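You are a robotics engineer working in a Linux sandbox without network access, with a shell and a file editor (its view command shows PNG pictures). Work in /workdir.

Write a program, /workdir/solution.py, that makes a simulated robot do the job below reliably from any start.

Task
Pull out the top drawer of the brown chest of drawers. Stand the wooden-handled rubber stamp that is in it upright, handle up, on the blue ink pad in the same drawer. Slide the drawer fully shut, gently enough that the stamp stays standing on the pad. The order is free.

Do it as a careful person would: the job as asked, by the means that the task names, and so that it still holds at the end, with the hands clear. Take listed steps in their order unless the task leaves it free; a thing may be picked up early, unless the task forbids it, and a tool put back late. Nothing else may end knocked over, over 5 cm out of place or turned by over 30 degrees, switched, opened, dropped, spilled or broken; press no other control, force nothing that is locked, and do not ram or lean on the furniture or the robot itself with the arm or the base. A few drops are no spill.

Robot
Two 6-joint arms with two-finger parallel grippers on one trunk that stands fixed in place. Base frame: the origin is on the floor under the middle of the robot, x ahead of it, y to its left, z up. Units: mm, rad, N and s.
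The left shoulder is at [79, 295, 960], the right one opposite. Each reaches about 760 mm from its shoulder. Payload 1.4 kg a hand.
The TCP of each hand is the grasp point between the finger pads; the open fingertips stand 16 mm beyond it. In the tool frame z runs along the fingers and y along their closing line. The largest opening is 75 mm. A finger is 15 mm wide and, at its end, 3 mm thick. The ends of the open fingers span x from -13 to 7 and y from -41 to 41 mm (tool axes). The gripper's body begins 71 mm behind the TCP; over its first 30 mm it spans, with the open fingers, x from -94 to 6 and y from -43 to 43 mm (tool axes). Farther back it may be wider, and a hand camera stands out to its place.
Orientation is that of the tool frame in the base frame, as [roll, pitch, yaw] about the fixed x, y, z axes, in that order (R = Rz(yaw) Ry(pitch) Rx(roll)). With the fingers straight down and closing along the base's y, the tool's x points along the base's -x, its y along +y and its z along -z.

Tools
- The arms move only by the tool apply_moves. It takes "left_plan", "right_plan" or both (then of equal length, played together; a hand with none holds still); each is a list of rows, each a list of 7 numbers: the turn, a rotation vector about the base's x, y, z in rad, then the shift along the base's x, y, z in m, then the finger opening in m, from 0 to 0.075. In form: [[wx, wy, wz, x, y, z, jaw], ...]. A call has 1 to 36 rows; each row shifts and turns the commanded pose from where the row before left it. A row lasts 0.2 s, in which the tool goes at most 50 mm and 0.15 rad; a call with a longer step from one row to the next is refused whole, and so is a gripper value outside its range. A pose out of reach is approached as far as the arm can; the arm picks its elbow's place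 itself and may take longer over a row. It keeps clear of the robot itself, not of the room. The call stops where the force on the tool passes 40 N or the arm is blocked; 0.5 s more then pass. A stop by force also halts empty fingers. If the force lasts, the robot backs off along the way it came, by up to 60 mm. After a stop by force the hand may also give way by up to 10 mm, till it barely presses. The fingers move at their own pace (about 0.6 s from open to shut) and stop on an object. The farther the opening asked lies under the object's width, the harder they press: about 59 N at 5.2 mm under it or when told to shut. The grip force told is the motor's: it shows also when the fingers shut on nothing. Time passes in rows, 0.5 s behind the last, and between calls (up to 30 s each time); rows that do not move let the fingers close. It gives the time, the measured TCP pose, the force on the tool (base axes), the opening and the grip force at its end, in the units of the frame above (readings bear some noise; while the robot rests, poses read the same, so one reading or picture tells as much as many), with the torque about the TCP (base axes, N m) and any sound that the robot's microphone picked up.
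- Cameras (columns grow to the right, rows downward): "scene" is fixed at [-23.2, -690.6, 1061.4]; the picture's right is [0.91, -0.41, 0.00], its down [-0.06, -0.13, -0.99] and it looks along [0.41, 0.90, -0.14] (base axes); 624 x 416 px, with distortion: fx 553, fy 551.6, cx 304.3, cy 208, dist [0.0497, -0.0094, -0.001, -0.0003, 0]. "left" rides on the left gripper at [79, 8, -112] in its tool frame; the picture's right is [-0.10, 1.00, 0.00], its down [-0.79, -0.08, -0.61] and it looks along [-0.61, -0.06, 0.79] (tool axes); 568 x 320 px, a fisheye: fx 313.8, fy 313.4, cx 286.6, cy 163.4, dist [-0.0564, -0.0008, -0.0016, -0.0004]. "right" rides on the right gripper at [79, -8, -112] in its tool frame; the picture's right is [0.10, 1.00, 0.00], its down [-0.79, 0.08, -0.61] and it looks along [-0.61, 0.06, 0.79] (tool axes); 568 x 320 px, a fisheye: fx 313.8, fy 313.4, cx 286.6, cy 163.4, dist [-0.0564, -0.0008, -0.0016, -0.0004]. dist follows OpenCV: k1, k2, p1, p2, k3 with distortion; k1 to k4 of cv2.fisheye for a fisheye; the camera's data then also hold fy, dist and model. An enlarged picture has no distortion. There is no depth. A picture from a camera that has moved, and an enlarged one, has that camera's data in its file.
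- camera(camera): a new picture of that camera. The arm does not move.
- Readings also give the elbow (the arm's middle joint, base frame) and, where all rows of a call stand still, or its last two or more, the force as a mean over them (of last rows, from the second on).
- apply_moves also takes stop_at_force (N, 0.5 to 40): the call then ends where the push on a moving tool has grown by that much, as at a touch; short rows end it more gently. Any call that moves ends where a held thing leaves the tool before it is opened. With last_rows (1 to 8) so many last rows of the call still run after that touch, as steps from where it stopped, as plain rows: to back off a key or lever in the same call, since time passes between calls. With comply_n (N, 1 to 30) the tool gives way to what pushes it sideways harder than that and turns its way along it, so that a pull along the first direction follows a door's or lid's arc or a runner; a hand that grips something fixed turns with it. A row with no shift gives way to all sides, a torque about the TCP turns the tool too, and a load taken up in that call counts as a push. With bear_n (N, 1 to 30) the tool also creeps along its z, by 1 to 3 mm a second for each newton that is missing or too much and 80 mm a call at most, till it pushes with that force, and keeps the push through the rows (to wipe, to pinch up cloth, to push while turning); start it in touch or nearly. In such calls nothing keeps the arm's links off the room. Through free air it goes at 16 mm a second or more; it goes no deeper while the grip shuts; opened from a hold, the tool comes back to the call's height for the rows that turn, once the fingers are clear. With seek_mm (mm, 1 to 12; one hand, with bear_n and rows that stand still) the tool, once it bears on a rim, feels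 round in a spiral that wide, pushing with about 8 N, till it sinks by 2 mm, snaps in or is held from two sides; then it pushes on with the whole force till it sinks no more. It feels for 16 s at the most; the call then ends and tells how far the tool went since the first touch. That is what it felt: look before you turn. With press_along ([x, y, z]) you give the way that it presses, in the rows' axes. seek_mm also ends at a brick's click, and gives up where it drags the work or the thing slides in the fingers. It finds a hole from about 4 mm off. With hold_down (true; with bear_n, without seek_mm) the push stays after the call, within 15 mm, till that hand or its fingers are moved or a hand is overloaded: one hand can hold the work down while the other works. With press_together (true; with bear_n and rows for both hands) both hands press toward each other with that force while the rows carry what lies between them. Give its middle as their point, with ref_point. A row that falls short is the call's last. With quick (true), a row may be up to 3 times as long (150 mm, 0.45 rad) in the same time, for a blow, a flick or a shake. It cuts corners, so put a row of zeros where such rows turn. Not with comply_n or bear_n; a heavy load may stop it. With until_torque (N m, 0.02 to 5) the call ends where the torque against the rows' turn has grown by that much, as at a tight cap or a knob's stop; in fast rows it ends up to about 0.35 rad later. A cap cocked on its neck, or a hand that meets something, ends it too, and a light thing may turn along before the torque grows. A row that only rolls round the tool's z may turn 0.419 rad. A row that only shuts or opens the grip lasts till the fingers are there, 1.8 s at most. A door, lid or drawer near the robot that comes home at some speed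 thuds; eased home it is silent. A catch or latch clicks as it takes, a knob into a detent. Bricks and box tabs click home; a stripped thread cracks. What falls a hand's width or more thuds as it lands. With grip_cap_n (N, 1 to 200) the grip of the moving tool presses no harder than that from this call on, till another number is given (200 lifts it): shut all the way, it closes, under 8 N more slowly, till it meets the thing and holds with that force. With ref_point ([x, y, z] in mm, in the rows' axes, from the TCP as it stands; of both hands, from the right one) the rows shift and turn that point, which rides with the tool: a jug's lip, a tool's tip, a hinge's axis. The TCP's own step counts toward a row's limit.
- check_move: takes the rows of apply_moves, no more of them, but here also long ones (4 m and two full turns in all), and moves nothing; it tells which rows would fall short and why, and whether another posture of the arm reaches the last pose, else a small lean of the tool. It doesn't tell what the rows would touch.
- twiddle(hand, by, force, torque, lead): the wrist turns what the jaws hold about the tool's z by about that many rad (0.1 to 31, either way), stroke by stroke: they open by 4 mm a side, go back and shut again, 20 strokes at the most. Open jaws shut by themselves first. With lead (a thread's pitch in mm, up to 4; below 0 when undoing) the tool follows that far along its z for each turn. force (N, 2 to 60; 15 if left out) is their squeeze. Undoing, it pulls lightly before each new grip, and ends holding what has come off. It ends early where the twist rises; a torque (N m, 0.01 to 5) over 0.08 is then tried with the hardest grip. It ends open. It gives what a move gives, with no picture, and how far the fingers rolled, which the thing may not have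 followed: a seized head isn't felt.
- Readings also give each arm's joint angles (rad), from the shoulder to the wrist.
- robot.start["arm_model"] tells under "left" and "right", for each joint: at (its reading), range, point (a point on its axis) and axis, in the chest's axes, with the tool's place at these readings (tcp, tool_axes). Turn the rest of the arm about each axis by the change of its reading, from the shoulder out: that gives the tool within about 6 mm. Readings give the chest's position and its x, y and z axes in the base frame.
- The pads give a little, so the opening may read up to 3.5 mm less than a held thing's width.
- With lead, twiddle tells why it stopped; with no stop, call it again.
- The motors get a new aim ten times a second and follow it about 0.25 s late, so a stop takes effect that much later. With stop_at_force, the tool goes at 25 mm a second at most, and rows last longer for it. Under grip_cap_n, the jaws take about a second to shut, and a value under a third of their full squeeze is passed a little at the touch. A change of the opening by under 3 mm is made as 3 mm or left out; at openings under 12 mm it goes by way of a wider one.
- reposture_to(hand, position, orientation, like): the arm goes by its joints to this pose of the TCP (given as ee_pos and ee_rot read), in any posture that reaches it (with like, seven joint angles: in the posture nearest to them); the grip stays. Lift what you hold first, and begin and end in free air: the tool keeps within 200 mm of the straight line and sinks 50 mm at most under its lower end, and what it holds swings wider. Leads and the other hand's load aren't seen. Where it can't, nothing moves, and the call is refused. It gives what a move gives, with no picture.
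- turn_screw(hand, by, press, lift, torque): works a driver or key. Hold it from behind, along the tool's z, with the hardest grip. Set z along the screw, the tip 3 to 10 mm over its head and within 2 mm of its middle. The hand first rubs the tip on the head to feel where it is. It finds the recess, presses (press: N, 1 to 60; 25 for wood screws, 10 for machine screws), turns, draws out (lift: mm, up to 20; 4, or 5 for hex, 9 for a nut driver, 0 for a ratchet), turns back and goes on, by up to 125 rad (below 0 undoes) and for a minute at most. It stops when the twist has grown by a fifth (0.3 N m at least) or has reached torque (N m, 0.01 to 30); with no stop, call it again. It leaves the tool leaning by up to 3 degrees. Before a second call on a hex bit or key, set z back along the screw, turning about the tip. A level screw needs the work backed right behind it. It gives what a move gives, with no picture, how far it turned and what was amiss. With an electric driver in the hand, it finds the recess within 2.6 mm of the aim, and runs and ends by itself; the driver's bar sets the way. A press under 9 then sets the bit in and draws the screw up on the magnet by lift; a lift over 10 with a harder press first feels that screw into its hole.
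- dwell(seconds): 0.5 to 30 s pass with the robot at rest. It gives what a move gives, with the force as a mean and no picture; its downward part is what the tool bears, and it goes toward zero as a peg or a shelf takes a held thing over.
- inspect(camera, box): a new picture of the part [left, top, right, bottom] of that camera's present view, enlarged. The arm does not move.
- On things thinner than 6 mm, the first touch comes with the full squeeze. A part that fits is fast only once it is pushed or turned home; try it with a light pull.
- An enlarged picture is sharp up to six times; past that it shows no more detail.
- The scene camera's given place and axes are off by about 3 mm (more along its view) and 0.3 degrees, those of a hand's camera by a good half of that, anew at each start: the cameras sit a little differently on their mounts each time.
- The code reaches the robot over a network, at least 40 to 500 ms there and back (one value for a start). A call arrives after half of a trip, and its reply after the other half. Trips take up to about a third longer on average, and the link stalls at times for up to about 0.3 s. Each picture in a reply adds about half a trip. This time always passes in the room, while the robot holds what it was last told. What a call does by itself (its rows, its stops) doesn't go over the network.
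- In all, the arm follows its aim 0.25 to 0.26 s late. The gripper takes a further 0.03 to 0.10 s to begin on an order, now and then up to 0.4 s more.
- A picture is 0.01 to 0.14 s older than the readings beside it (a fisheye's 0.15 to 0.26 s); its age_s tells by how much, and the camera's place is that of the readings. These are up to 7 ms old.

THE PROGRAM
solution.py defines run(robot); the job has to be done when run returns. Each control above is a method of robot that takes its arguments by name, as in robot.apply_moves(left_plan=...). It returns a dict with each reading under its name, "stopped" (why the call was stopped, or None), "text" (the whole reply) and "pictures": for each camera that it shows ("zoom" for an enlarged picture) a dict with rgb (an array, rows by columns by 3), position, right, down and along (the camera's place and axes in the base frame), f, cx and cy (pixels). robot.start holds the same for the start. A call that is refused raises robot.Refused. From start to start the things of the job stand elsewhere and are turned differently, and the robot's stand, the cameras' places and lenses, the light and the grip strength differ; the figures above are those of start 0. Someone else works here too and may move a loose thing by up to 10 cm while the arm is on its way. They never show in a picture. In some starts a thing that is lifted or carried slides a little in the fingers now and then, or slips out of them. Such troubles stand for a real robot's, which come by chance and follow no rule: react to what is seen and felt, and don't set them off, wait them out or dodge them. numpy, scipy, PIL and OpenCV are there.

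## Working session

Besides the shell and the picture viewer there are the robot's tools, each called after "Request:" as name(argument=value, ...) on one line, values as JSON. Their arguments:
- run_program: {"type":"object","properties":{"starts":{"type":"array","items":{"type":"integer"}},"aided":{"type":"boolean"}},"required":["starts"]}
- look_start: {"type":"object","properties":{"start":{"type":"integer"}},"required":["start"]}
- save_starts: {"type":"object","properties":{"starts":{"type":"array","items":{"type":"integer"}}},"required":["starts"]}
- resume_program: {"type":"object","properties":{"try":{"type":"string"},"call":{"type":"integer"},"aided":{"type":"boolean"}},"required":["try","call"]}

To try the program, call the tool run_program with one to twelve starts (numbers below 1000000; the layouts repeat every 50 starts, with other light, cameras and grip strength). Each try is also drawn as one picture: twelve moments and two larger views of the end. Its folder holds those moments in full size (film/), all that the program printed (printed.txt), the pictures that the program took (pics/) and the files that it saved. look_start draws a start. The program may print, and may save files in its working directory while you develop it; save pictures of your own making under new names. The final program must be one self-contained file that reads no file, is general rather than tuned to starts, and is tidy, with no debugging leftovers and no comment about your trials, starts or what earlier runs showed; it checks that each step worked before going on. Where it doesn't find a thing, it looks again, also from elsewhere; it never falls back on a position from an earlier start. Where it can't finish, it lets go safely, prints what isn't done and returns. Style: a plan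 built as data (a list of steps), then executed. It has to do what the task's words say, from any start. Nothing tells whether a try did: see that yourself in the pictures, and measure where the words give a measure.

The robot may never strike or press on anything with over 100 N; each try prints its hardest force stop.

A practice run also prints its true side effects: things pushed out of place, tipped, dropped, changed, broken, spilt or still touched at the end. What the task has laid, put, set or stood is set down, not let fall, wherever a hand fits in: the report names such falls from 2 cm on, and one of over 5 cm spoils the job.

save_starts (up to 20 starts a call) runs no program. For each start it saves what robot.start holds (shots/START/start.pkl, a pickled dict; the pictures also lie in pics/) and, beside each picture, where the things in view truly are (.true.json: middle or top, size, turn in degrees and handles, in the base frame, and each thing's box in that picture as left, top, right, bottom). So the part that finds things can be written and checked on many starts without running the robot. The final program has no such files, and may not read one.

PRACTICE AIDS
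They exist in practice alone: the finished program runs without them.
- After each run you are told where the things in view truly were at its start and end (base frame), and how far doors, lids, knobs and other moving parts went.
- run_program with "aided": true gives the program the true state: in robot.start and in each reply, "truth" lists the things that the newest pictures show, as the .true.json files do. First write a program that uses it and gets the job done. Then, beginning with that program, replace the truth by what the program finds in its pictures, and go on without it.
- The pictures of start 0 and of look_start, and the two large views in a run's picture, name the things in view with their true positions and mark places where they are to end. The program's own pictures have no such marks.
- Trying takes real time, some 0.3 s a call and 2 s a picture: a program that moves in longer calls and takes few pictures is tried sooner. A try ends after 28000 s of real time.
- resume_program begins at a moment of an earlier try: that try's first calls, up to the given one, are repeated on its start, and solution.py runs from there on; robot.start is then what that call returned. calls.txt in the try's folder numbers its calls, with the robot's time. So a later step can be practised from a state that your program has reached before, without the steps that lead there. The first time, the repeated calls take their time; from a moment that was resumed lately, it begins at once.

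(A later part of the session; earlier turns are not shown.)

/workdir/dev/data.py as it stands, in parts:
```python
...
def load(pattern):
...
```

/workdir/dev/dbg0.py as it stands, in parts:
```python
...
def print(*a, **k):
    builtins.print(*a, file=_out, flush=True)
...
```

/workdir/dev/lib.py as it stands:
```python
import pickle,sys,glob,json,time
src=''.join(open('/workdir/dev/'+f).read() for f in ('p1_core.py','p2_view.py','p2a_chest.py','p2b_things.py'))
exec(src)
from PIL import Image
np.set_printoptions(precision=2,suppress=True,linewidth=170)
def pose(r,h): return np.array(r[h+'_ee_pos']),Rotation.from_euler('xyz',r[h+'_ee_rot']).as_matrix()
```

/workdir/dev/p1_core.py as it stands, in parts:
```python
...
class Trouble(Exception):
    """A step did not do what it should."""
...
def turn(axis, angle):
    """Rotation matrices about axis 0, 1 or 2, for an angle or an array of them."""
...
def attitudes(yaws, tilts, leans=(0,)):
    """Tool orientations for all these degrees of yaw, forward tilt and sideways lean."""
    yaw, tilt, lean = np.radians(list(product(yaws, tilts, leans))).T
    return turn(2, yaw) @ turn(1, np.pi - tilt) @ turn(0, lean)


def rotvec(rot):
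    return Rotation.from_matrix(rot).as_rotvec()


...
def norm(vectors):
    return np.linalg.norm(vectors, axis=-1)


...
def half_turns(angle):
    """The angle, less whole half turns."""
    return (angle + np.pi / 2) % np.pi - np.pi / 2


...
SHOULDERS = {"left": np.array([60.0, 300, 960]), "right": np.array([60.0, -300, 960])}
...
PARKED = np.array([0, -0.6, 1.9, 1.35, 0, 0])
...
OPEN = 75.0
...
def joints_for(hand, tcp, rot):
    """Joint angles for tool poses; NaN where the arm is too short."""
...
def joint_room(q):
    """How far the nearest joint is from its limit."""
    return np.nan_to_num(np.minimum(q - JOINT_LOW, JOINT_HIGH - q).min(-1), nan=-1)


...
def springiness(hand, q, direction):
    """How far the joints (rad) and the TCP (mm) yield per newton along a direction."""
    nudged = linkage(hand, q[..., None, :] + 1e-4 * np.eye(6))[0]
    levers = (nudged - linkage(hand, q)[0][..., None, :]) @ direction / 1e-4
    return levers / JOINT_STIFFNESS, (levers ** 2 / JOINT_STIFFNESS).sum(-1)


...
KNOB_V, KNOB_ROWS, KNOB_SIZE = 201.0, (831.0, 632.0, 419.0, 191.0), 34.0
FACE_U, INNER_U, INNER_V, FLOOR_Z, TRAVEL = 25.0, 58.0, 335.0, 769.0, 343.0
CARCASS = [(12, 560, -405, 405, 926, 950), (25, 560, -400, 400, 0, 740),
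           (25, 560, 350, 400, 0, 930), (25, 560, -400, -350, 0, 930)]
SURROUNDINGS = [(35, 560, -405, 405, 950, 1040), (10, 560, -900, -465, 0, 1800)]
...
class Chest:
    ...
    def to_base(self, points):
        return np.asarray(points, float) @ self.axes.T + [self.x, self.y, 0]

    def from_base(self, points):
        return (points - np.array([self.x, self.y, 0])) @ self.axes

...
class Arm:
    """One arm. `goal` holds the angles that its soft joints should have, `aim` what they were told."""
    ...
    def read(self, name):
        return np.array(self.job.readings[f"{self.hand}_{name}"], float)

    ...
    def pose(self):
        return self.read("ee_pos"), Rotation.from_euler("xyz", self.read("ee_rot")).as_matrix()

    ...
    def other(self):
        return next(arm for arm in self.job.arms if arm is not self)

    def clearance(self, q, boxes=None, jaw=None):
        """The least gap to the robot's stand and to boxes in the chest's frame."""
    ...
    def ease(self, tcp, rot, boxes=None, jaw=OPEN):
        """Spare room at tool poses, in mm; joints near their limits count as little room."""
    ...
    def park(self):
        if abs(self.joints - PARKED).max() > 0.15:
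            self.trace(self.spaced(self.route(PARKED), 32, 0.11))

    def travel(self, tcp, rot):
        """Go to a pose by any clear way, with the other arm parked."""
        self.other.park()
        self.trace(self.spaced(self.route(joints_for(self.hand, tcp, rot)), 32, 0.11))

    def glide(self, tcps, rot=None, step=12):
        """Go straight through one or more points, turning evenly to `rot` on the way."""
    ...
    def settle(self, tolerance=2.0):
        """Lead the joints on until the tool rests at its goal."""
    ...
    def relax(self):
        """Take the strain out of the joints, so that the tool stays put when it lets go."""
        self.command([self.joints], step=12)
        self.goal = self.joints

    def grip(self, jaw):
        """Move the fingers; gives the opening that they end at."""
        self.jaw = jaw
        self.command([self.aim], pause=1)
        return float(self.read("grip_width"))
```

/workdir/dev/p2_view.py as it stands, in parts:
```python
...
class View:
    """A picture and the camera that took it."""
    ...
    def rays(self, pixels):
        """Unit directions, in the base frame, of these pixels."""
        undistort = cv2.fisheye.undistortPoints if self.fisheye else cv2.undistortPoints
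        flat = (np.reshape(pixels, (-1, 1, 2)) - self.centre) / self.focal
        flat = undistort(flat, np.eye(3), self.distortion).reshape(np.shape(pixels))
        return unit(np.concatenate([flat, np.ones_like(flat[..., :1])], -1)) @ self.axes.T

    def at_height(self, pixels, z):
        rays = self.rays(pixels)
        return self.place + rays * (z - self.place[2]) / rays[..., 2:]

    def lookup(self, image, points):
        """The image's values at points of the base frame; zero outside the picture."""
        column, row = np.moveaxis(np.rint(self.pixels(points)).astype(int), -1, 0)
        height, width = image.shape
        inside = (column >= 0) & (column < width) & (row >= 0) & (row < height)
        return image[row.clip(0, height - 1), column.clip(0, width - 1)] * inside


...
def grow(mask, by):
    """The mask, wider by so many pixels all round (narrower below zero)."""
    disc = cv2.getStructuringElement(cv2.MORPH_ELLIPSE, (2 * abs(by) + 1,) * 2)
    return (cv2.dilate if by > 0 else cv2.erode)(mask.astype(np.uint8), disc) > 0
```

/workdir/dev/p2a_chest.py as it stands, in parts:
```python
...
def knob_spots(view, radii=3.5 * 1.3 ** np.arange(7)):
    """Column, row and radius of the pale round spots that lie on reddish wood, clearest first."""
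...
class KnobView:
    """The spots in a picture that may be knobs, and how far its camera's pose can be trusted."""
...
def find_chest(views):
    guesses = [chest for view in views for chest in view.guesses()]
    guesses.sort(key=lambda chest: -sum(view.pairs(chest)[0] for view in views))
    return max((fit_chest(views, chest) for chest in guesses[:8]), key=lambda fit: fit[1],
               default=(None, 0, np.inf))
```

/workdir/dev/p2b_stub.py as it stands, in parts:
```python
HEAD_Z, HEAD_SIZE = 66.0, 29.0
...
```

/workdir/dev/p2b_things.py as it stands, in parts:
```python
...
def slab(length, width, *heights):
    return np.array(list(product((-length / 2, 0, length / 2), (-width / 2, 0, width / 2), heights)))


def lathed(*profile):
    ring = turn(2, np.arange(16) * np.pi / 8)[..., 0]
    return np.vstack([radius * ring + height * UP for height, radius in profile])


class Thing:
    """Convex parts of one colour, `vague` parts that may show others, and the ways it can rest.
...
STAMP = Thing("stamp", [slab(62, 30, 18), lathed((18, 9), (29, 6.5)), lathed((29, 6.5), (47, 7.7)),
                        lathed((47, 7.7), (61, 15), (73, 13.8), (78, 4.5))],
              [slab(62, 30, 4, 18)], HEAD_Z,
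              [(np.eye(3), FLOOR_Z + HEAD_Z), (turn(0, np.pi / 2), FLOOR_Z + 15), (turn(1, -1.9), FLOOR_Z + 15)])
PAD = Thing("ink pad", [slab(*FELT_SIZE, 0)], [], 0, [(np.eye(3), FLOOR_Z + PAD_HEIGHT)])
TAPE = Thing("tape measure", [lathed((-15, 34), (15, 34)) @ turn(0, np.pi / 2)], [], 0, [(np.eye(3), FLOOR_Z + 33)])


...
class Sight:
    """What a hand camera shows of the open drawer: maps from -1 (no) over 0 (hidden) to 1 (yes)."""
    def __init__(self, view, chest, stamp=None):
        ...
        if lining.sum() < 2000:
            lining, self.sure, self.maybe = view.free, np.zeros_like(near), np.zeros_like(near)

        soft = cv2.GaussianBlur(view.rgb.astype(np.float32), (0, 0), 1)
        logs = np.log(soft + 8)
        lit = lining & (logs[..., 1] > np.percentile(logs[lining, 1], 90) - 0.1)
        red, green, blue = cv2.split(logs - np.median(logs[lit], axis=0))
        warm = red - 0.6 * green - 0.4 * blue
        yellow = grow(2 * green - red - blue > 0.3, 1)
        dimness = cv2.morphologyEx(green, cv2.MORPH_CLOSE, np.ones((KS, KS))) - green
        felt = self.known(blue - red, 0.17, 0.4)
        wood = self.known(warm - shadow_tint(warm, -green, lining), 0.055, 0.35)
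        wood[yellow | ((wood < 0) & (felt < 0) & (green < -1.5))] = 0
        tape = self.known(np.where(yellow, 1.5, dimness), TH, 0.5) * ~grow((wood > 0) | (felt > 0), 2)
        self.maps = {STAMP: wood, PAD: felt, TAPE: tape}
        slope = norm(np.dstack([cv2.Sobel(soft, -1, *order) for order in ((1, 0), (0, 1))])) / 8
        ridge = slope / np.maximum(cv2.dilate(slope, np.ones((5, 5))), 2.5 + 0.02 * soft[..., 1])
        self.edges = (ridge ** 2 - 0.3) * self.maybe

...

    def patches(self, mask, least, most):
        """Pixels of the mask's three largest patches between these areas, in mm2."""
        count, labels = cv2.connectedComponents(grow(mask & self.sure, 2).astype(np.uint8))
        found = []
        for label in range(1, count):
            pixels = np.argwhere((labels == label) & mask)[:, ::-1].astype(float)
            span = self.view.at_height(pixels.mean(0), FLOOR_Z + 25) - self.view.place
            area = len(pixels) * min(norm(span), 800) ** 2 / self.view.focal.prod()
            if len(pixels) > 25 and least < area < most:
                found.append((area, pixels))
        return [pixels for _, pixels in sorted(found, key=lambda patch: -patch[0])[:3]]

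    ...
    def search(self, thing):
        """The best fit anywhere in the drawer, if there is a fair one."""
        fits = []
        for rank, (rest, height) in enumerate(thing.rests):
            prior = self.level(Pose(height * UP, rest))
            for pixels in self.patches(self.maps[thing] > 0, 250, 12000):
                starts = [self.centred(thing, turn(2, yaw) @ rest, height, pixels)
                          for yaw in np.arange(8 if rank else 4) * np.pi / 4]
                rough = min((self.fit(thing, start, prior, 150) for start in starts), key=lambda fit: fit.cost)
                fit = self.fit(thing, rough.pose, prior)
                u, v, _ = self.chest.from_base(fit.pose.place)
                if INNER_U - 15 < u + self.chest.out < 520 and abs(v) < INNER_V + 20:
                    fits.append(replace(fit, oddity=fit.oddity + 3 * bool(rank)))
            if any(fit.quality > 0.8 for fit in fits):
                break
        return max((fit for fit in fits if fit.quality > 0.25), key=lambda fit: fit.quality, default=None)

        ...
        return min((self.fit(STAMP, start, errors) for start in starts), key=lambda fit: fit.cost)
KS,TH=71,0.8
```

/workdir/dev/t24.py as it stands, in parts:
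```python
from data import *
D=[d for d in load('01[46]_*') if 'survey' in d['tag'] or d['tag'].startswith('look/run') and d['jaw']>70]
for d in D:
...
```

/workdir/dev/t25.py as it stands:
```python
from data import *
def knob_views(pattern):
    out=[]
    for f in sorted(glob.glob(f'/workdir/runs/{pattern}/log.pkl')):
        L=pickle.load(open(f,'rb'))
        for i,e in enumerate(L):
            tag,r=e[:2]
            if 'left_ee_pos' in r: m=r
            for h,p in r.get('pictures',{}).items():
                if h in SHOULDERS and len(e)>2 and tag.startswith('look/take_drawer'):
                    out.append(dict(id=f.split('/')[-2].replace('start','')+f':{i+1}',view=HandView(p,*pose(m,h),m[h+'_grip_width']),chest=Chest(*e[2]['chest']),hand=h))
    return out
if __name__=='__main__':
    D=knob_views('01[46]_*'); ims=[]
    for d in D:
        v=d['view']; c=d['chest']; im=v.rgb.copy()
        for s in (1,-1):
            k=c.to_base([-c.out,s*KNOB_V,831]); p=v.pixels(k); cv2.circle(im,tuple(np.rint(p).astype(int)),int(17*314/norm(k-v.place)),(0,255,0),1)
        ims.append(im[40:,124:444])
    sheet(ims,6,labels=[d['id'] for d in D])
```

```bash
cd /workdir/dev && python - <<'E'
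s=open('p2b_things.py').read()
s=s.replace('''        dimness = cv2''','''        self.yy=2 * green - red - blue
        self.dim=dimness = cv2''')
open('p2b_things.py','w').write(s)
E
cat > t29.py <<'E'
from data import *
import lib
D=[d for d in load('01[46]_*') if 'survey' in d['tag'] or d['tag'].startswith('look/run') and d['jaw']>70]
R=[]
for d in D:
    v=d['view']; M=d['truth'].get('tape measure')
    S=Sight(v,d['chest']); vis=M and v.lookup(S.sure,np.array(M['centre']))
    for px in S.patches(S.maps[TAPE]>0,250,12000):
        m=np.zeros_like(S.sure); m[tuple(px.astype(int).T[::-1])]=1; m=grow(m,3)&S.sure
        p=v.at_height(px.mean(0),800); e=norm((p-M['centre'])[:2]) if M else 999
        R.append((e<110,d['id'],round(e),len(px),round(float(np.sort(S.yy[m])[-6]),2),round(float(np.percentile(S.dim[m],90)),2),round(norm(p-v.place))))
for r in sorted(R): print(*r,end=' | ')
E
python t29.py
```

```text
False 014_0:46 302 286 0.01 1.03 481 | False 014_0:46 393 318 0.05 1.09 407 | False 014_0:49 304 378 0.0 1.13 458 | False 014_10:32 187 368 0.24 1.84 458 | False 014_10:32 291 236 0.1 1.25 851 | False 014_10:32 424 443 0.11 1.12 665 | False 014_10:35 229 2351 0.17 1.41 355 | False 014_13:31 250 215 0.16 1.14 429 | False 014_13:31 496 327 0.08 1.14 309 | False 014_14:43 128 309 0.34 1.62 614 | False 014_14:43 358 136 0.05 1.12 417 | False 014_14:46 551 88 0.15 0.93 737 | False 014_2:48 401 642 0.06 1.43 288 | False 014_3:38 347 521 0.06 1.3 303 | False 014_6:31 226 239 0.13 0.97 468 | False 014_7:42 164 177 0.11 0.88 465 | False 014_9:44 343 254 0.16 1.0 714 | False 016_15:28 177 411 0.17 1.17 396 | False 016_15:28 360 466 0.04 1.04 357 | False 016_15:31 256 341 0.13 1.03 372 | False 016_15:31 845 148 0.07 1.32 1036 | False 016_15:34 455 724 0.14 1.05 294 | False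 016_15:34 470 532 0.14 0.95 354 | False 016_15:36 173 1218 0.16 1.19 222 | False 016_17:30 999 530 0.33 1.54 670 | False 016_17:30 999 550 0.18 0.95 624 | False 016_17:30 999 2245 0.05 1.24 411 | False 016_17:33 370 862 0.06 1.12 499 | False 016_17:33 601 197 0.16 1.03 657 | False 016_17:36 999 229 0.11 0.98 336 | False 016_17:36 999 427 0.08 0.97 287 | False 016_17:38 347 493 0.15 1.27 310 | False 016_17:38 428 226 0.18 1.63 330 | False 016_19:28 240 275 0.13 1.28 505 | False 016_19:28 447 859 0.04 1.07 388 | False 016_19:31 196 528 0.1 1.03 371 | False 016_19:31 286 383 0.01 0.88 398 | False 016_19:31 896 635 0.08 1.5 982 | False 016_19:34 389 875 0.02 1.3 198 | False 016_19:34 540 301 0.09 1.18 284 | False 016_19:37 388 2795 0.01 0.92 350 | False 016_20:37 246 111 0.12 0.99 463 | False 016_20:37 419 370 0.08 0.98 371 | False 016_20:39 421 156 0.07 0.97 418 | False 016_20:41 232 368 0.13 1.06 340 | False 016_20:41 483 334 0.11 1.03 315 | False 016_20:43 231 624 0.12 1.1 208 | False 016_20:43 328 578 0.11 1.26 250 | False 016_21:26 185 147 0.12 1.1 503 | False 016_21:26 438 3339 0.08 1.41 364 | False 016_21:29 308 318 0.01 0.98 469 | False 016_21:29 452 68 0.01 0.85 603 | False 016_21:29 570 137 0.12 1.02 703 | False 016_21:32 416 460 0.02 1.1 281 | False 016_21:32 432 806 0.06 1.21 305 | False 016_21:34 155 1377 0.14 1.23 224 | False 016_22:26 260 787 0.03 1.07 448 | False 016_22:26 363 364 0.07 1.14 398 | False 016_22:29 152 227 0.19 1.51 348 | False 016_22:29 211 439 0.04 1.05 427 | False 016_22:32 239 445 0.07 1.29 263 | False 016_22:32 457 399 0.13 1.0 282 | False 016_23:26 126 338 0.13 1.45 461 | False 016_23:26 433 1174 0.04 1.33 336 | False 016_23:29 259 674 0.11 1.06 378 | False 016_23:29 385 275 0.11 1.11 554 | False 016_23:32 136 87 0.12 0.89 586 | False 016_23:32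 432 5911 0.11 1.16 201 | False 016_23:35 144 911 0.13 1.2 219 | False 016_23:35 342 463 0.14 1.6 319 | False 016_24:29 298 194 -0.0 0.91 466 | False 016_24:29 300 117 0.1 0.83 493 | False 016_24:31 564 114 0.11 1.01 734 | False 016_24:33 425 3426 0.1 1.27 279 | False 016_24:35 427 3696 0.1 1.11 345 | False 016_51:27 308 4022 0.02 0.97 332 | False 016_51:30 219 346 0.03 0.91 477 | False 016_51:33 270 745 0.02 1.35 201 | False 016_51:33 394 818 0.1 1.25 204 | False 016_51:33 456 774 0.1 1.28 292 | False 016_51:35 251 995 0.01 1.0 277 | False 016_51:35 287 557 0.07 0.99 285 | False 016_53:28 356 684 0.07 1.6 388 | False 016_53:28 413 156 0.03 0.82 399 | False 016_53:31 264 434 0.11 1.01 366 | False 016_53:31 311 166 0.13 1.01 547 | False 016_53:34 381 381 0.06 1.03 314 | False 016_53:34 387 412 0.04 0.97 281 | False 016_53:34 482 154 0.11 1.02 397 | False 016_53:36 342 263 0.04 0.94 320 | False 016_53:36 378 233 0.01 0.9 328 | False 016_60:26 113 331 0.26 1.68 616 | False 016_60:26 306 367 0.13 1.23 456 | False 016_60:26 405 335 0.12 1.19 388 | False 016_60:29 225 2673 0.13 1.54 319 | False 016_60:29 235 452 0.11 0.97 402 | False 016_60:29 513 142 0.11 1.09 584 | False 016_60:31 500 198 0.08 0.99 421 | False 016_60:33 198 766 0.14 1.23 228 | False 016_60:33 224 440 0.13 0.94 262 | False 016_63:27 243 102 0.11 1.01 514 | False 016_63:27 446 570 0.04 1.03 398 | False 016_63:30 338 205 0.04 0.87 454 | False 016_63:30 580 71 0.09 1.02 631 | False 016_63:33 490 317 0.07 1.09 287 | False 016_63:35 226 114 0.1 1.04 507 | True 014_0:46 54 627 0.35 1.71 738 | True 014_13:31 48 246 0.32 1.74 707 | True 014_13:34 39 452 0.26 1.11 331 | True 014_14:46 20 1346 0.87 1.41 415 | True 014_2:45 15 1661 0.76 1.63 352 | True 014_2:48 47 197 0.16 1.78 553 | True 014_3:35 19 1718 0.82 1.6 404 |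 True 014_3:38 27 660 0.33 1.58 457 | True 014_6:31 8 1435 0.72 1.11 341 | True 014_6:34 58 293 0.37 1.61 734 | True 014_7:42 4 2440 0.73 1.38 366 | True 014_7:45 28 358 0.21 1.58 609 | True 014_8:31 56 531 0.33 1.88 444 | True 014_8:34 11 2567 0.74 1.17 326 | True 014_9:44 24 1296 0.56 1.3 403 | True 014_9:47 54 437 0.25 1.55 464 | True 016_15:28 41 788 0.24 1.51 568 | True 016_15:31 24 866 0.65 1.42 271 | True 016_15:36 45 318 0.16 0.96 282 | True 016_17:33 34 3594 0.67 1.12 297 | True 016_17:38 31 2303 0.52 1.51 363 | True 016_19:28 51 345 0.27 1.69 659 | True 016_19:37 27 2240 0.54 1.42 355 | True 016_20:37 100 94 0.16 2.04 589 | True 016_20:39 48 168 0.2 1.94 667 | True 016_20:41 43 1031 0.44 1.73 523 | True 016_21:26 20 414 0.21 1.96 630 | True 016_22:26 26 572 0.36 1.99 587 | True 016_22:29 30 1321 0.76 1.51 274 | True 016_22:34 24 541 0.58 1.25 332 | True 016_23:26 41 826 0.22 2.09 520 | True 016_23:29 44 1088 0.47 1.57 270 | True 016_23:32 36 842 0.36 2.02 458 | True 016_23:35 20 2597 0.68 1.15 237 | True 016_24:29 46 893 0.49 1.35 305 | True 016_24:31 10 789 0.64 0.92 359 | True 016_24:33 84 1275 0.67 1.19 380 | True 016_51:27 38 815 0.38 1.63 462 | True 016_51:30 8 2673 0.83 1.81 291 | True 016_51:35 28 1645 0.47 1.49 319 | True 016_53:28 34 668 0.4 1.38 534 | True 016_53:31 5 2464 0.87 1.82 291 | True 016_60:33 33 2706 0.63 1.35 258 | True 016_63:27 16 344 0.24 1.5 712 | True 016_63:30 28 2617 0.69 1.47 293 | True 016_63:35 9 1162 0.45 1.62 437 | 
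```

```bash
cd /workdir/dev && python - <<'E'
s=open('p2b_things.py').read()
s=s.replace('''TAPE = Thing("tape measure", [lathed((-15, 34), (15, 34)) @ turn(0, np.pi / 2)], [], 0, [(np.eye(3), FLOOR_Z + 33)])
''','')
a=s.index("        yellow = grow(2 * green"); b=s.index("        felt = self.known")
s=s[:a]+'''        self.yellow = 2 * green - red - blue > 0.28
        self.dim = cv2.morphologyEx(green, cv2.MORPH_CLOSE, np.ones((71, 71))) - green > 0.8
'''+s[b:]
a=s.index("        wood[yellow |"); b=s.index("        slope = ")
s=s[:a]+'''        wood[grow(self.yellow, 2) | ((wood < 0) & (felt < 0) & (green < -1.5))] = 0
        self.maps = {STAMP: wood, PAD: felt}
'''+s[b:]
s=s.replace("\nKS,TH=71,0.8\n",'''

    def tape_measure(self):
        """Where the black and yellow tape measure stands, if it is in sight."""
        for pixels in self.patches((self.dim | self.yellow) & ~grow(self.maps[STAMP] > 0, 2)):
            if self.yellow[tuple(pixels.astype(int).T[::-1])].sum() > 6:
                return self.view.at_height(pixels.mean(0), FLOOR_Z + 36)
        return None
''')
s=s.replace('''    def patches(self, mask, least, most):
        """Pixels of the mask's three largest patches between these areas, in mm2."""''','''    def patches(self, mask):
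        """Pixels of the mask's patches that have about the size of a thing, largest first."""''')
s=s.replace("least < area < most","250 < area < 12000").replace("key=lambda patch: -patch[0])[:3]]","key=lambda patch: -patch[0])]").replace("self.patches(self.maps[thing] > 0, 250, 12000):","self.patches(self.maps[thing] > 0)[:3]:")
open('p2b_things.py','w').write(s)
E
cat > t29.py <<'E'
from data import *
D=[d for d in load('01[46]_*') if 'survey' in d['tag'] or d['tag'].startswith('look/run') and d['jaw']>70]
for d in D:
    v=d['view']; M=d['truth'].get('tape measure'); p=Sight(v,d['chest']).tape_measure()
    if p is not None: print(d['id'],round(norm((p-M['centre'])[:2])) if M else 'F',round(norm(p-v.place)),end=' | ')
E
python t29.py; cat ../runs/016_start22/out.txt | cut -c1-200
```

```text
014_0:46 44 724 | 014_13:31 36 693 | 014_14:43 129 610 | 014_14:46 11 405 | 014_2:45 17 345 | 014_2:48 60 539 | 014_3:35 24 397 | 014_3:38 30 453 | 014_6:31 8 336 | 014_6:34 43 718 | 014_7:42 8 359 | 014_8:31 62 436 | 014_8:34 7 319 | 014_9:44 28 396 | 014_9:47 63 455 | 016_15:28 32 556 | 016_15:31 19 263 | 016_17:30 F 660 | 016_17:33 27 288 | 016_17:38 25 354 | 016_19:37 26 348 | 016_20:39 54 655 | 016_20:41 46 511 | 016_22:26 32 577 | 016_22:29 24 266 | 016_22:34 31 324 | 016_23:29 39 262 | 016_23:32 41 449 | 016_23:35 22 231 | 016_24:29 43 299 | 016_24:31 8 354 | 016_24:33 88 374 | 016_51:27 43 454 | 016_51:30 6 282 | 016_51:35 31 313 | 016_53:28 41 525 | 016_53:31 6 282 | 016_53:36 14 338 | 016_60:33 36 252 | 016_63:30 21 285 | 016_63:35 5 423 | hold knob right [  2. 201. 829.] [ 1.   0.  -0.3] 139.16666666666666
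  1 t=2 l trace/park/travel n=8 at [ 224.8  298.5 1072.1] off [-0.8 -1.5  3.5] [-0.2 -0.1 -0.2] F [ 1.   1.1 -0.1] w 75.0  
  2 t=7 r trace/travel/take_drawer n=16 at [481.4 100.5 830.3] off [-0.6 -0.5  1.3] [-0.2  0.3  0. ] F [ 0.1 -0.5  2.5] w 75.0  
  3 camera look/take_drawer/move_drawer/run [('top ches', 0.0)]
  4 t=9 r trace/glide/take_drawer n=8 at [535.8 102.5 831.9] off [-1.2  1.5  2.9] [ 0.1 -0.1  0. ] F [-3.5 -4.1  1.8] w 75.0  
  5 t=11 r grip/take_drawer/move_drawer n=2 at [535.7  98.5 830.6] off [-1.3 -2.5  1.6] [-0.9  0.2 -0.5] F [-4.6 -3.3  2.8] w 34.1  
  6 t=14 r slide/slide_to/move_drawer n=13 at [494.9 102.5 831.2] off [-42.1   1.5   2.2] [ 0.8 -0.2  1.7] F [16.6  4.6  0.1] w 34.1  
  7 t=17 r slide/slide_to/move_drawer n=9 at [452.1 103.1 831.4] off [-84.9   2.1   2.4] [0.9 0.1 1.5] F [16.4  1.3 -0.5] w 34.1  
  8 t=20 r slide/slide_to/move_drawer n=9 at [404.5 103.6 831.3] off [-132.5    2.6    2.3] [ 0.9 -0.   1.2] F [16.5  0.1 -0.1] w 34.1  
  9 t=21 r slide/slide_to/move_drawer n=3 at [399.3 103.7 831.2] off [-137.7    2.7    2.2] [0.9 0.1 1.3] F [17.2  1.3  0. ] w 34.1  
  10 t=23 r relax/move_drawer/run n=5 at [402.6 100.9 831.7] off [-134.4   -0.1    2.7] [ 1.  -0.1  0.4] F [ 3.9  1.6 -0.3] w 34.1  
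  11 t=24 r grip/move_drawer/run n=2 at [398.7  98.3 827. ] off [-3.9 -2.6 -4.7] [-0.8  0.5  0.2] F [ 0.8  0.7 -1.6] w 75.0  
  12 t=26 r trace/glide/move_drawer n=4 at [343.8  97.6 824.2] off [ 0.1 -0.7 -2.8] [-0.1  0.2  0.1] F [ 2.9  3.7 -2. ] w 75.0  
hold rim left [ 41.5 200.  892. ] [ 0.  -0.3 -0.9] 334.0
  13 t=33 r trace/park/travel n=28 at [ 223.9 -298.7 1069. ] off [-1.7  1.3  0.4] [ 0.  -0.5  0.1] F [0.8 1.  0. ] w 75.0  
  14 t=37 l trace/travel/take_drawer n=16 at [442.2  99.7 961. ] off [-1.2 -0.3 -1. ] [-0.1 -0.3 -0.1] F [-7.3  2.2 -3.3] w 75.0  
  15 t=40 l trace/glide/take_drawer n=10 at [444.  100.7 891.7] off [ 0.6  0.7 -0.3] [-0.1 -0.3 -0.1] F [-1.3 -0.1  1.2] w 75.0  
  16 t=42 l grip/take_drawer/move_drawer n=2 at [443.4 100.6 888.8] off [ 0.   0.6 -3.2] [0.  0.1 0.4] F [ 0.1 -0.5  2.7] w 30.4  
  17 t=46 l slide/slide_to/move_drawer n=16 at [405.3  98.2 888.6] off [-38.1  -1.8  -3.4] [-1.7 -1.3  1.8] F [17.1 -0.9  1.9] w 30.1  
  18 t=48 l slide/slide_to/move_drawer n=9 at [368.9  98.  888.2] off [-74.5  -2.   -3.8] [-1.8 -1.1  1.8] F [17.7  0.   0.9] w 30.1  
  19 t=50 l slide/slide_to/move_drawer n=7 at [328.9  97.8 888.7] off [-114.5   -2.2   -3.3] [-1.8 -0.6  1.8] F [18.1 -0.2  0.4] w 30.1  
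  20 t=52 l slide/slide_to/move_drawer n=6 at [283.7  97.5 888.9] off [-159.7   -2.5   -3.1] [-1.4  0.3  1.7] F [16.6  1.8  0.7] w 30.1  
  21 t=54 l slide/slide_to/move_drawer n=6 at [245.   97.4 889.4] off [-198.4   -2.6   -2.6] [-1.2  0.7  1.5] F [16.6  2.2  0.7] w 29.8  
  22 t=57 l relax/move_drawer/run n=8 at [250.8  97.7 889.6] off [-192.6   -2.3   -2.4] [-1.3 -0.3  1.9] F [ 0.4  2.7 -1.5] w 29.8  
  23 t=58 l grip/move_drawer/run n=2 at [248.1  97.3 889.5] off [-2.7 -0.4 -0.1] [ 0.2  0.3 -0.2] F [-0.5  0.1 -0.5] w 74.7  
  24 t=60 l trace/glide/move_drawer n=5 at [249.   97.  958.3] off [ 0.9 -0.3 -1.2] [ 0.  -0.2 -0.1] F [-0.1  0.8 -4.4] w 74.7  
  25 t=65 l trace/travel/look_at n=14 at [ 373.1  229.2 1022.8] off [-0.1 -1.2 -0.1] [ 0.1 -0.1 -0.2] F [-2.6 -0.2 -0.8] w 74.7  
  26 camera look/look_at/survey/run [('top ches', 319.2), ('size sta', [320.0, -31.0, 808.0]), ('ink pad', [467.0, 23.0, 777.0])]
  27 t=69 l trace/park/travel n=8 at [ 223.   301.4 1066.9] off [-2.6  1.4 -1.7] [ 0.2  0.3 -0. ] F [ 0.1 -1.   2.4] w 74.7  
  28 t=72 r trace/travel/look_at n=9 at [ 394.6 -328.2  941.7] off [-2.1  2.5 -2.3] [ 0.1  0.4 -0. ] F [1.2 1.3 3.1] w 75.0  
  29 camera look/look_at/survey/run [('top ches', 319.2), ('size sta', [320.0, -31.0, 808.0]), ('ink pad', [467.0, 23.0, 777.0])]
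  30 t=75 r trace/park/travel n=9 at [ 224.5 -299.2 1068.2] off [-1.1  0.8 -0.4] [-0.1 -0.4  0. ] F [ 0.  -1.5 -0.5] w 75.0  
  31 t=80 l trace/travel/look_at n=21 at [473.4  84.8 878.5] off [0.9 0.1 0.9] [-0.3 -0.3  0.2] F [-3.6  3.  -0.4] w 74.7  
  32 camera look/look_at/look_closely/survey [('top ches', 319.2), ('size sta', [320.0, -31.0, 808.0]), ('ink pad', [467.0, 23.0, 777.0])]
  33 t=83 l trace/travel/look_at n=6 at [359.7 -16.3 893.5] off [-0.4 -0.1 -6.7] [ 0.4  0.5 -0.1] F [ 4.  -5.1 -0.4] w 74.7  
  34 camera look/look_at/look_closely/survey [('top ches', 319.2), ('size sta', [320.0, -31.0, 808.0]), ('ink pad', [467.0, 23.0, 777.0])]
LAYOUT Chest(x=np.float64(535.0), y=np.float64(-100.0), yaw=np.float64(-0.0), out=np.float64(325.7)) [-215.   69.  835.] 0.0 [-67.4 159.  782.5] 179.0 [(np.float64(-214.0), np.float64(-138.0), np.floa
move left pad merit 0 room 14 z [-0.1 -0.1 -1. ] [ 0.1  0.1 -1. ] [-67.4 159.  848.5] 0
  35 t=91 l trace/travel/take_stamp n=31 at [325.  -25.9 885.6] off [-0.1  0.9 -4.1] [0.2 0.1 0. ] F [ 2.  -1.9  0.8] w 65.7  
  36 t=92 l settle/take_stamp/run n=2 at [324.4 -25.4 887.9] off [-0.7  1.4 -1.8] [ 0.4  0.4 -0. ] F [-0.3  0.5 -3.1] w 65.7  
  37 camera look/take_stamp/run/<module> [('top ches', 319.2), ('size sta', [320.0, -31.0, 808.0]), ('ink pad', [467.0, 23.0, 777.0])]
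  38 t=95 l trace/glide/take_stamp n=8 at [318.8 -32.7 835.6] off [1.1 0.2 0.1] [-0.  -0.1 -0.2] F [0.3 0.4 0.8] w 65.7  
  39 camera look/take_stamp/run/<module> [('top ches', 319.2), ('size sta', [320.0, -31.0, 808.0]), ('ink pad', [467.0, 23.0, 777.0])]
  40 t=97 l grip/take_stamp/run n=2 at [318.3 -32.7 834.1] off [ 0.6  0.2 -1.4] [-0.1  0.2 -0.2] F [-0.5  0.6  1.7] w 28.2  
  41 t=99 l trace/glide/take_stamp n=7 at [318.5 -30.6 859.4] off [ 0.2  2.1 -4.7] [ 0.6 -0.  -0.1] F [-0.1 -0.3 -2.2] w 28.2  
  42 camera look/take_stamp/run/<module> [('top ches', 319.2), ('size sta', [319.0, -27.0, 834.0]), ('ink pad', [467.0, 23.0, 777.0])]
HELD {'name': 'size stamp', 'centre': [319.0, -27.0, 834.0], 'size': [62.0, 30.0, 78.0], 'yaw': 0.0, 'tilt': 2, 'foot_top_z': [794.0, 873.0]}
move left pad merit 6 room 14 z [-0.1 -0.1 -1. ] [ 0.1  0.1 -1. ] [-67.4 159.  848.5] 0
  43 t=108 l trace/put_stamp/run n=36 at [431.   48.9 858.9] off [-38.9 -11.9  -6.6] [ 0.3  0.4 22.7] F [ 5.8 -7.6 -1.2] w 28.2  
  44 t=110 l trace/put_stamp/run n=6 at [469.   59.9 855.8] off [-0.9 -0.9 -9.7] [ 0.3  0.6 -0. ] F [ 4.5 -4.5 -1.6] w 28.2  
  45 t=111 l settle/put_stamp/run n=2 at [471.5  61.1 866.7] off [1.6 0.3 1.2] [-0.2 -0.1  0.1] F [-1.8  0.6 -2.8] w 28.2  
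  46 camera look/put_stamp/run/<module> [('top ches', 319.2), ('size sta', [474.0, 66.0, 840.0]), ('ink pad', [467.0, 23.0, 777.0])]
HELD {'name': 'size stamp', 'centre': [474.0, 66.0, 840.0], 'size': [62.0, 30.0, 78.0], 'yaw': 178.0, 'tilt': 6, 'foot_top_z': [798.0, 881.0]}
  47 t=113 l trace/glide/put_stamp n=4 at [470.2  59.8 853.9] off [ 0.3 -1.  -3.1] [ 0.1  0.2 -0.1] F [ 1.2 -0.7  1.2] w 28.2  
  48 t=114 l settle/put_stamp/run n=2 at [469.1  61.8 851.5] off [-0.8  1.  -5.5] [ 0.3  0.4 -0.1] F [ 2.9 -3.2 -0.2] w 28.2  
  49 t=116 l settle/put_stamp/run n=2 at [469.5  61.9 855.8] off [-0.4  1.1 -1.2] [ 0.3  0.3 -0. ] F [ 1.6 -2.  -2.3] w 28.2  
  50 camera look/put_stamp/run/<module> [('top ches', 319.2), ('size sta', [472.0, 68.0, 829.0]), ('ink pad', [467.0, 23.0, 777.0])]
  51 t=118 l trace/glide/put_stamp n=6 at [469.7  60.9 850.1] off [-0.2  0.1  7.1] [ 0.3 -0.4 -0. ] F [ 2.3 -1.5  5.1] w 28.2  
  52 camera look/put_stamp/run/<module> [('top ches', 319.2), ('size sta', [473.0, 68.0, 824.0]), ('ink pad', [468.0, 23.0, 777.0])]
  53 t=120 l relax/put_stamp/run n=2 at [469.5  60.4 850.8] off [-0.4 -0.4  7.8] [ 0.3 -0.4 -0.1] F [-1.7  1.6  0.4] w 28.2  
  54 t=121 l grip/put_stamp/run n=2 at [469.6  60.5 850.7] off [ 0.1  0.1 -0.1] [ 0.1 -0.1 -0. ] F [0.2 1.7 0.1] w 66.0  
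  55 t=123 l trace/glide/put_stamp n=7 at [462.5  54.9 900.8] off [ 0.5  0.4 -4. ] [ 0.2  0.2 -0. ] F [ 5.3 -4.1  0. ] w 66.0  
  56 camera look/put_stamp/run/<module> [('top ches', 319.2), ('size sta', [472.0, 71.0, 822.0]), ('ink pad', [468.0, 23.0, 777.0])]
RESULT [ -3.2 -12.1  66.5] -1.0000000000000142
hold rim right [ 41.5  40.  892. ] [ 0.   0.3 -0.9] 108.56666666666666
  57 t=130 l trace/park/travel n=25 at [ 225.4  297.9 1066. ] off [-0.2 -2.1 -2.6] [-0.1 -0.1  0. ] F [ 0.3  0.3 -0.7] w 66.0  
  58 t=134 r trace/travel/take_drawer n=16 at [250.8 -60.  961.2] off [ 0.   0.  -0.8] [-0.1 -0.  -0.1] F [-2.9 -4.7 -2.1] w 75.0  
  59 t=137 r trace/glide/take_drawer n=10 at [250.7 -60.1 891.5] off [-0.1 -0.1 -0.5] [-0.3  0.1  0.4] F [-1.4  1.   2.1] w 75.0  
  60 t=139 r grip/take_drawer/move_drawer n=2 at [257.3 -60.2 890.3] off [ 6.5 -0.2 -1.7] [-0.3 -1.4  0.7] F [ 2.7 -0.3  0.8] w 31.0  
  61 t=143 r slide/slide_to/move_drawer n=16 at [294.9 -60.7 889.7] off [44.1 -0.7 -2.3] [-0.9  1.2  2.1] F [-20.8  -4.4  -0.4] w 29.8  
  62 t=145 r slide/slide_to/move_drawer n=9 at [334.  -60.8 889.5] off [83.2 -0.8 -2.5] [-0.9  1.   2.1] F [-20.7  -3.8  -3.5] w 29.8  
  63 t=148 r slide/slide_to/move_drawer n=9 at [373.8 -61.4 889.6] off [123.   -1.4  -2.4] [-1.   0.8  2.1] F [-21.7  -4.9  -3.2] w 29.8  
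  64 t=150 r slide/slide_to/move_drawer n=9 at [415.3 -61.6 889.8] off [164.5  -1.6  -2.2] [-0.9  0.4  1.9] F [-19.7  -3.   -3. ] w 29.8  
  65 t=153 r slide/slide_to/move_drawer n=9 at [457.7 -62.3 889.7] off [206.9  -2.3  -2.3] [-0.9  0.2  1.9] F [-22.3  -2.8  -1.7] w 29.8  
  66 t=154 r slide/slide_to/move_drawer n=3 at [469.5 -62.7 889.8] off [218.7  -2.7  -2.2] [-0.8 -0.   1.9] F [-23.6  -3.2  -3.4] w 29.8  
  67 t=158 r relax/move_drawer/run n=11 at [464.4 -60.5 889.7] off [213.6  -0.5  -2.3] [-0.7  1.   2.4] F [8.7 3.4 3.3] w 29.8  
  68 t=160 r grip/move_drawer/run n=2 at [464.3 -60.3 889.6] off [-0.1  0.2 -0.1] [0.1 0.1 0.1] F [ 1.1 -0.4 -0.2] w 74.7  
  69 t=161 r trace/glide/move_drawer n=5 at [465.5 -60.7 961.1] off [ 1.2 -0.4  1.5] [-0.1 -0.2 -0.3] F [-4.9 -2.7 -1.8] w 74.7  
hold face left [  9. -60. 830.] [ 1.   0.  -0.3] 0.0
  70 t=166 r trace/park/travel n=16 at [ 226.7 -299.6 1068.4] off [ 1.1  0.4 -0.2] [-0.2 -0.7 -0.1] F [2.4 2.8 0.5] w 74.7  
  71 t=174 l trace/travel/take_drawer n=29 at [ 389.6 -159.1  829.2] off [-0.8  0.9 -0.8] [ 0.3  0.5 -0. ] F [-1.   4.8  1.7] w 0.0  
  72 t=175 l trace/glide/take_drawer n=6 at [ 422.5 -158.6  830.6] off [-2.9  1.4  0.6] [ 0.5  0.1 -0.1] F [-4.9  5.7  1.9] w 0.0  
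  73 t=179 l slide/slide_to/move_drawer n=13 at [ 462.5 -155.2  830.6] off [37.1  4.8  0.6] [ 3.1 -0.1  1.1] F [-21.   14.1   5.3] w 0.0  
  74 t=181 l slide/slide_to/move_drawer n=9 at [ 509.4 -154.3  831.4] off [84.   5.7  1.4] [1.7 0.1 1.4] F [-18.8   9.    1.9] w 0.0  
  75 t=183 l slide/slide_to/move_drawer n=3 at [ 529.1 -154.3  831.6] off [103.7   5.7   1.6] [ 1.3 -0.1  1.6] F [-18.7   8.2   1.8] w 0.0  
  76 t=184 l slide/press_home/move_drawer n=4 at [ 530.9 -153.5  831.8] off [105.5   6.5   1.8] [ 1.1 -0.3  1.6] F [-15.5   0.    1.2] w 0.0  
  77 t=186 l slide/press_home/move_drawer n=4 at [ 534.1 -153.3  832.4] off [108.7   6.7   2.4] [ 0.4 -0.3  1.4] F [-14.5  -1.9  -0.2] w 0.0  
  78 t=188 l slide/press_home/move_drawer n=3 at [ 539.5 -152.7  832.4] off [114.1   7.3   2.4] [-0.2 -0.2  1.2] F [-19.2   3.9   0.9] w 0.0  
  79 t=189 l slide/press_home/move_drawer n=3 at [ 541.9 -152.4  832.2] off [116.5   7.6   2.2] [ 0.1 -0.2  1.1] F [-23.6   6.4   1.7] w 0.0  [('heard', 'click')]
  80 t=190 l slide/press_home/move_drawer n=4 at [ 542.8 -152.   832.2] off [117.4   8.    2.2] [0.6 0.2 1.2] F [-24.9   6.1   2.6] w 0.0  
  81 t=193 l relax/move_drawer/run n=8 at [ 537.  -157.8  831. ] off [111.6   2.2   1. ] [1.  0.4 0.6] F [-3.2  3.8  0.9] w 0.0  
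  82 t=194 l grip/move_drawer/run n=2 at [ 537.  -157.9  831.2] off [ 0.  -0.1  0.2] [-0.   0.1 -0.1] F [-2.1  0.9  0.4] w 0.0  
  83 t=196 l trace/glide/move_drawer n=3 at [ 502.5 -155.8  823.3] off [ 0.5  2.1 -7.9] [ 0.9  0.7 -0. ] F [ 4.2 -5.9 -2.7] w 0.0  
  84 t=202 l trace/park/run n=27 at [ 225.8  299.8 1070. ] off [ 0.2 -0.2  1.4] [ 0.1 -0.3 -0.3] F [ 0.9 -2.9  1.9] w 0.0  
```

```bash
cd /workdir/dev && cat > t30.py <<'E'
from t25 import *
D=knob_views('01[46]_*'); R=[]
for d in D:
    v=d['view']; c=d['chest']
    k=min((c.to_base([2-c.out,s*KNOB_V,831]) for s in (1,-1)),key=lambda k:norm(k-v.tcp)); p=v.pixels(k)
    S=knob_spots(v,np.arange(20,39,1.5)); S=S[norm(S[:,:2]-p)<80]
    if not len(S): print(d['id'],'none'); continue
    s=S[0]; ray=v.rays(s[:2]); dist=(k-v.place)@c.inward/(ray@c.inward)
    print(d['id'],len(S),s,(v.place+dist*ray-k)@c.axes,round(17*314/s[2]-dist)); R.append(17*314/s[2]-dist)
print(np.mean(R),np.std(R))
E
python t30.py
```

```text
014_0:4 1 [290. 125.  23.] [ 0.    0.66 -8.03] 43
014_0:20 1 [283. 131.  23.] [ 0.   -0.77  2.36] 39
014_10:5 1 [291. 145.  23.] [ 0.    7.27 15.4 ] 37
014_13:4 1 [278. 104.  23.] [ 0.   -3.6  -9.69] 45
014_14:4 1 [286. 158.  23.] [ 0.    2.08 11.07] 37
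014_14:16 1 [296. 100.  23.] [  0.     5.52 -14.24] 45
014_2:4 1 [274.  168.   24.5] [ 0.   -3.09 17.43] 20
014_2:19 1 [279. 118.  23.] [ 0.   -4.63 -6.07] 43
014_3:4 1 [287. 136.  23.] [0.   2.61 8.81] 39
014_6:3 1 [287. 110.  23.] [ 0.   -0.33 -6.48] 42
014_7:4 1 [286. 151.  23.] [ 0.   -3.13  6.99] 39
014_7:18 1 [275.  119.   24.5] [ 0.   -5.68 -2.01] 27
014_8:4 1 [290. 133.  23.] [0.   5.08 8.24] 40
014_9:4 1 [279. 148.  23.] [ 0.   -1.53  6.24] 38
014_9:20 1 [285. 123.  23.] [ 0.   -0.24 -1.79] 42
016_15:3 1 [283.  140.   24.5] [ 0.   -3.15  9.18] 25
016_17:4 1 [280.  154.   24.5] [ 0.   -8.07 17.97] 22
016_19:5 1 [297.  152.   24.5] [ 0.    9.49 16.19] 20
016_20:3 1 [280. 138.  23.] [ 0.   -2.64 -1.04] 37
016_20:15 1 [283. 109.  23.] [ 0.   -1.61 -7.75] 44
016_21:3 1 [283.  124.   24.5] [0.   0.16 2.23] 26
016_22:3 1 [286. 113.  23.] [ 0.    0.24 -5.78] 41
016_23:3 1 [290. 149.  23.] [ 0.    5.82 17.85] 34
016_24:3 1 [297.  178.   24.5] [ 0.    9.74 34.35] 15
016_51:3 1 [280.  129.   24.5] [ 0.   -4.05  1.93] 27
016_53:3 1 [285. 134.  23.] [0.   0.61 9.84] 37
016_60:3 1 [289. 147.  23.] [ 0.    5.27 17.51] 36
016_63:4 1 [272.  100.   21.5] [  0.    -8.17 -12.47] 60
35.649527703673954 9.624545081390377
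```

```bash
cd /workdir/dev && cat > p3_job.py <<'E'


# ---------------------------------------------------------------- the job

CARRY_Z = FLOOR_Z + HEAD_Z + 38
GRASP_JAW, BACK_OFF = 66.0, 55.0
GRASP_TURNS = np.swapaxes(attitudes(range(0, 360, 10), range(-60, 71, 10)), 1, 2)
SOLE = slab(58, 26, -HEAD_Z)


@dataclass(frozen=True)
class Hold:
    """A way to take the drawer: the tool's pose with the drawer shut, and the width that it grips."""
    kind: str
    arm: Arm
    tcp: np.ndarray
    rot: np.ndarray
    width: float
    drawback: float

    @property
    def jaw(self):
        return OPEN if self.width else 0.0

    @property
    def back_off(self):
        return {"rim": 72, "knob": 55, "face": 40}[self.kind]


@dataclass(frozen=True)
class Move:
    """A way to move the stamp: its pose in the tool frame, where it goes, and the joints' path."""
    arm: Arm
    grasp: Pose
    goal: Pose
    path: np.ndarray


def tool_for(stamp, grasp):
    """The TCP and orientation of a tool that holds the stamp so; either may be many poses."""
    rot = stamp.rot @ np.swapaxes(grasp.rot, -1, -2)
    return stamp.place - rot @ grasp.place, rot


def differs(pose, other, distance):
    return norm(pose.place - other.place) > distance or abs(half_turns(norm(rotvec(pose.rot @ other.rot.T)))) > 0.25


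class Job:
    """What is known of the scene, and the steps of the job."""

    def __init__(self, robot):
        self.robot, self.readings = robot, robot.start
        self.rng = np.random.default_rng(0)
        self.chest = self.stamp = self.pad = self.tape = self.held = self.engaged = None
        self.clicked, self.setbacks, self.placings = False, 0, 0
        self.arms = [Arm(self, hand) for hand in SHOULDERS]

    def call(self, name, **arguments):
        try:
            reply = getattr(self.robot, name)(**arguments)
        except self.robot.Refused as refusal:
            raise Trouble(f"the robot refused a call ({refusal})") from refusal
        if "left_ee_pos" in reply:
            self.readings = reply
        self.clicked |= "click" in str(reply.get("heard"))
        return reply

    def whim(self, count=None):
        """Noise on the merits of choices, so that a step is tried another way after a setback."""
        return self.rng.normal(0, min(2 * self.setbacks, 5), count)

    def obstacles(self, with_stamp=True):
        def box(place, radius, top):
            u, v, _ = self.chest.from_base(place)
            return u - radius, u + radius, v - radius, v + radius, FLOOR_Z, top

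        boxes = self.chest.obstacles()
        if self.tape is not None:
            boxes.append(box(self.tape, 45, FLOOR_Z + 70))
        if with_stamp and self.stamp and not self.held:
            boxes.append(box(self.stamp.place, 16, self.stamp.place[2] + 13))
        return boxes

    def release(self):
        """Open the hand that is at work and back it off the way its fingers point."""
        (arm, jaw, distance), self.engaged = self.engaged, None
        arm.grip(jaw)
        self.held = None
        tcp, rot = arm.pose
        arm.glide(tcp - distance * rot[:, 2], step=10)

    def let_go(self):
        """Leave things safely after a setback: a stamp that is still in the hand is set down."""
        if self.held and self.held.arm.read("grip_width") > HEAD_SIZE / 2:
            with suppress(Trouble):
                self.set_down(self.held.arm.pose[0][2] - (CARRY_Z - FLOOR_Z - HEAD_Z))
        if self.engaged:
            with suppress(Trouble):
                self.engaged[0].relax()
            with suppress(Trouble):
                self.release()

    def withdraw(self):
        for arm in sorted(self.arms, key=lambda arm: -abs(arm.joints - PARKED).max()):
            arm.park()

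    # ------------------------------------------------------------ the drawer

    def locate_chest(self):
        """Find the chest from the start, then make sure of it with the arms drawn back."""
        views = [KnobView(View(picture)) for picture in self.robot.start["pictures"].values()]
        chest, support = find_chest(views)
        for swing in (0, -0.5, 0.5):
            self.chest = chest if support > 4.5 else None
            for arm in self.arms:
                arm.park(swing)
            for camera in ("scene", *SHOULDERS):
                views.append(KnobView(View(self.call("camera", camera=camera)["pictures"][camera])))
            chest, support = find_chest(views)
            if support > 6 + len(views) / 2:
                self.chest = chest
                return
        raise Trouble("too few of its knobs are in sight")

    def holds(self, shutting):
        """The drawer can be taken by the rim of its front, pulled by a knob or pushed."""
        chest = self.chest
        for arm in self.arms:
            for v, tilt in product(range(-280, 281, 40), (0, 20)):
                for rot in chest.axes @ attitudes([-90, 90], [tilt]):
                    yield Hold("rim", arm, chest.to_base([(FACE_U + INNER_U) / 2, v, 892]), rot,
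                               INNER_U - FACE_U, tilt / 2)
            for rot in chest.axes @ attitudes([0], [64, 74]):
                if shutting:
                    for v, z in product((-300, -120, -60, 0, 60, 120, 300), (830, 860, 890)):
                        yield Hold("face", arm, chest.to_base([FACE_U - 16, v, z]), rot, 0, -40)
                else:
                    for v in (KNOB_V, -KNOB_V):
                        yield Hold("knob", arm, chest.to_base([2, v, KNOB_ROWS[0] - 2]), rot, KNOB_SIZE, 0)

    def best_hold(self, target):
        """The hold that takes the drawer farthest toward `target`, and how far that is."""
        chest, options = self.chest, []
        outs = np.linspace(chest.out, target, 25)
        push = -chest.inward if target else chest.inward
        for hold in self.holds(shutting=not target):
            arm, tcps = hold.arm, hold.tcp - outs[:, None] * chest.inward
            ways_in = tcps - np.outer([0, 0.5, 1], hold.back_off * hold.rot[:, 2])[:, None]
            if arm.ease(ways_in[:, 0], hold.rot, jaw=hold.jaw).min() < (2 if hold.width else -4):
                continue
            room = arm.ease(ways_in, hold.rot, CARCASS + SURROUNDINGS, hold.jaw).min(0)
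            q = joints_for(arm.hand, tcps, hold.rot)
            strained = q + 24 * springiness(arm.hand, q, push)[0]
            count = np.cumprod((room > 5) & (joint_room(strained) > 0)
                               & (arm.clearance(strained, [], hold.width) > -8)).sum()
            if count > 1:
                merit = (abs(outs[count - 1] - chest.out) + min(room[:count].min(), 25)
                         - hold.drawback - 2 * abs(q[0] - arm.joints).max() + self.whim())
                options.append((merit, hold, outs[count - 1]))
        return max(options, key=lambda option: option[0], default=(0, None, chest.out))[1:]

    def knob_offset(self, arm, knob):
        """How far, across the drawer's front, the hand's camera sees the knob from its place."""
        view, inward = self.picture(arm), self.chest.inward
        rays = view.rays(np.vstack([knob_spots(view, (20, 23, 26, 30))[:, :2], (0, 0)]))
        seen = view.place + rays * ((knob - view.place) @ inward / (rays @ inward))[:, None]
        offset = min(seen - knob, key=norm)
        if norm(offset) > 80:
            raise Trouble("the knob is not in sight")
        return offset

    def take_drawer(self, hold):
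        """Bring the hand to its hold. Gives the TCP's place with the drawer shut."""
        arm, drawn = hold.arm, self.chest.out * self.chest.inward
        tcp, back = hold.tcp - drawn, -hold.back_off * hold.rot[:, 2]
        arm.jaw = hold.jaw
        arm.travel(tcp + back, hold.rot)
        arm.settle(3)
        if hold.kind == "knob":
            tcp = tcp + self.knob_offset(arm, tcp)
        self.engaged = arm, hold.jaw, hold.back_off
        arm.glide([tcp + 0.8 * back, tcp], step=8)
        if hold.kind == "face":
            return hold.tcp
        arm.settle(4)
        if abs(arm.grip(0) - hold.width) > 6:
            raise Trouble(f"the fingers missed the drawer's {hold.kind}")
        return arm.pose[0] + drawn

    def move_drawer(self, hold, target):
        """Slide the drawer in stretches, and ease it against its stop if that is the target."""
        arm, inward = hold.arm, self.chest.inward
        sense = 1 if target else -1
        ...
E
echo
```

```text
(no output)
```

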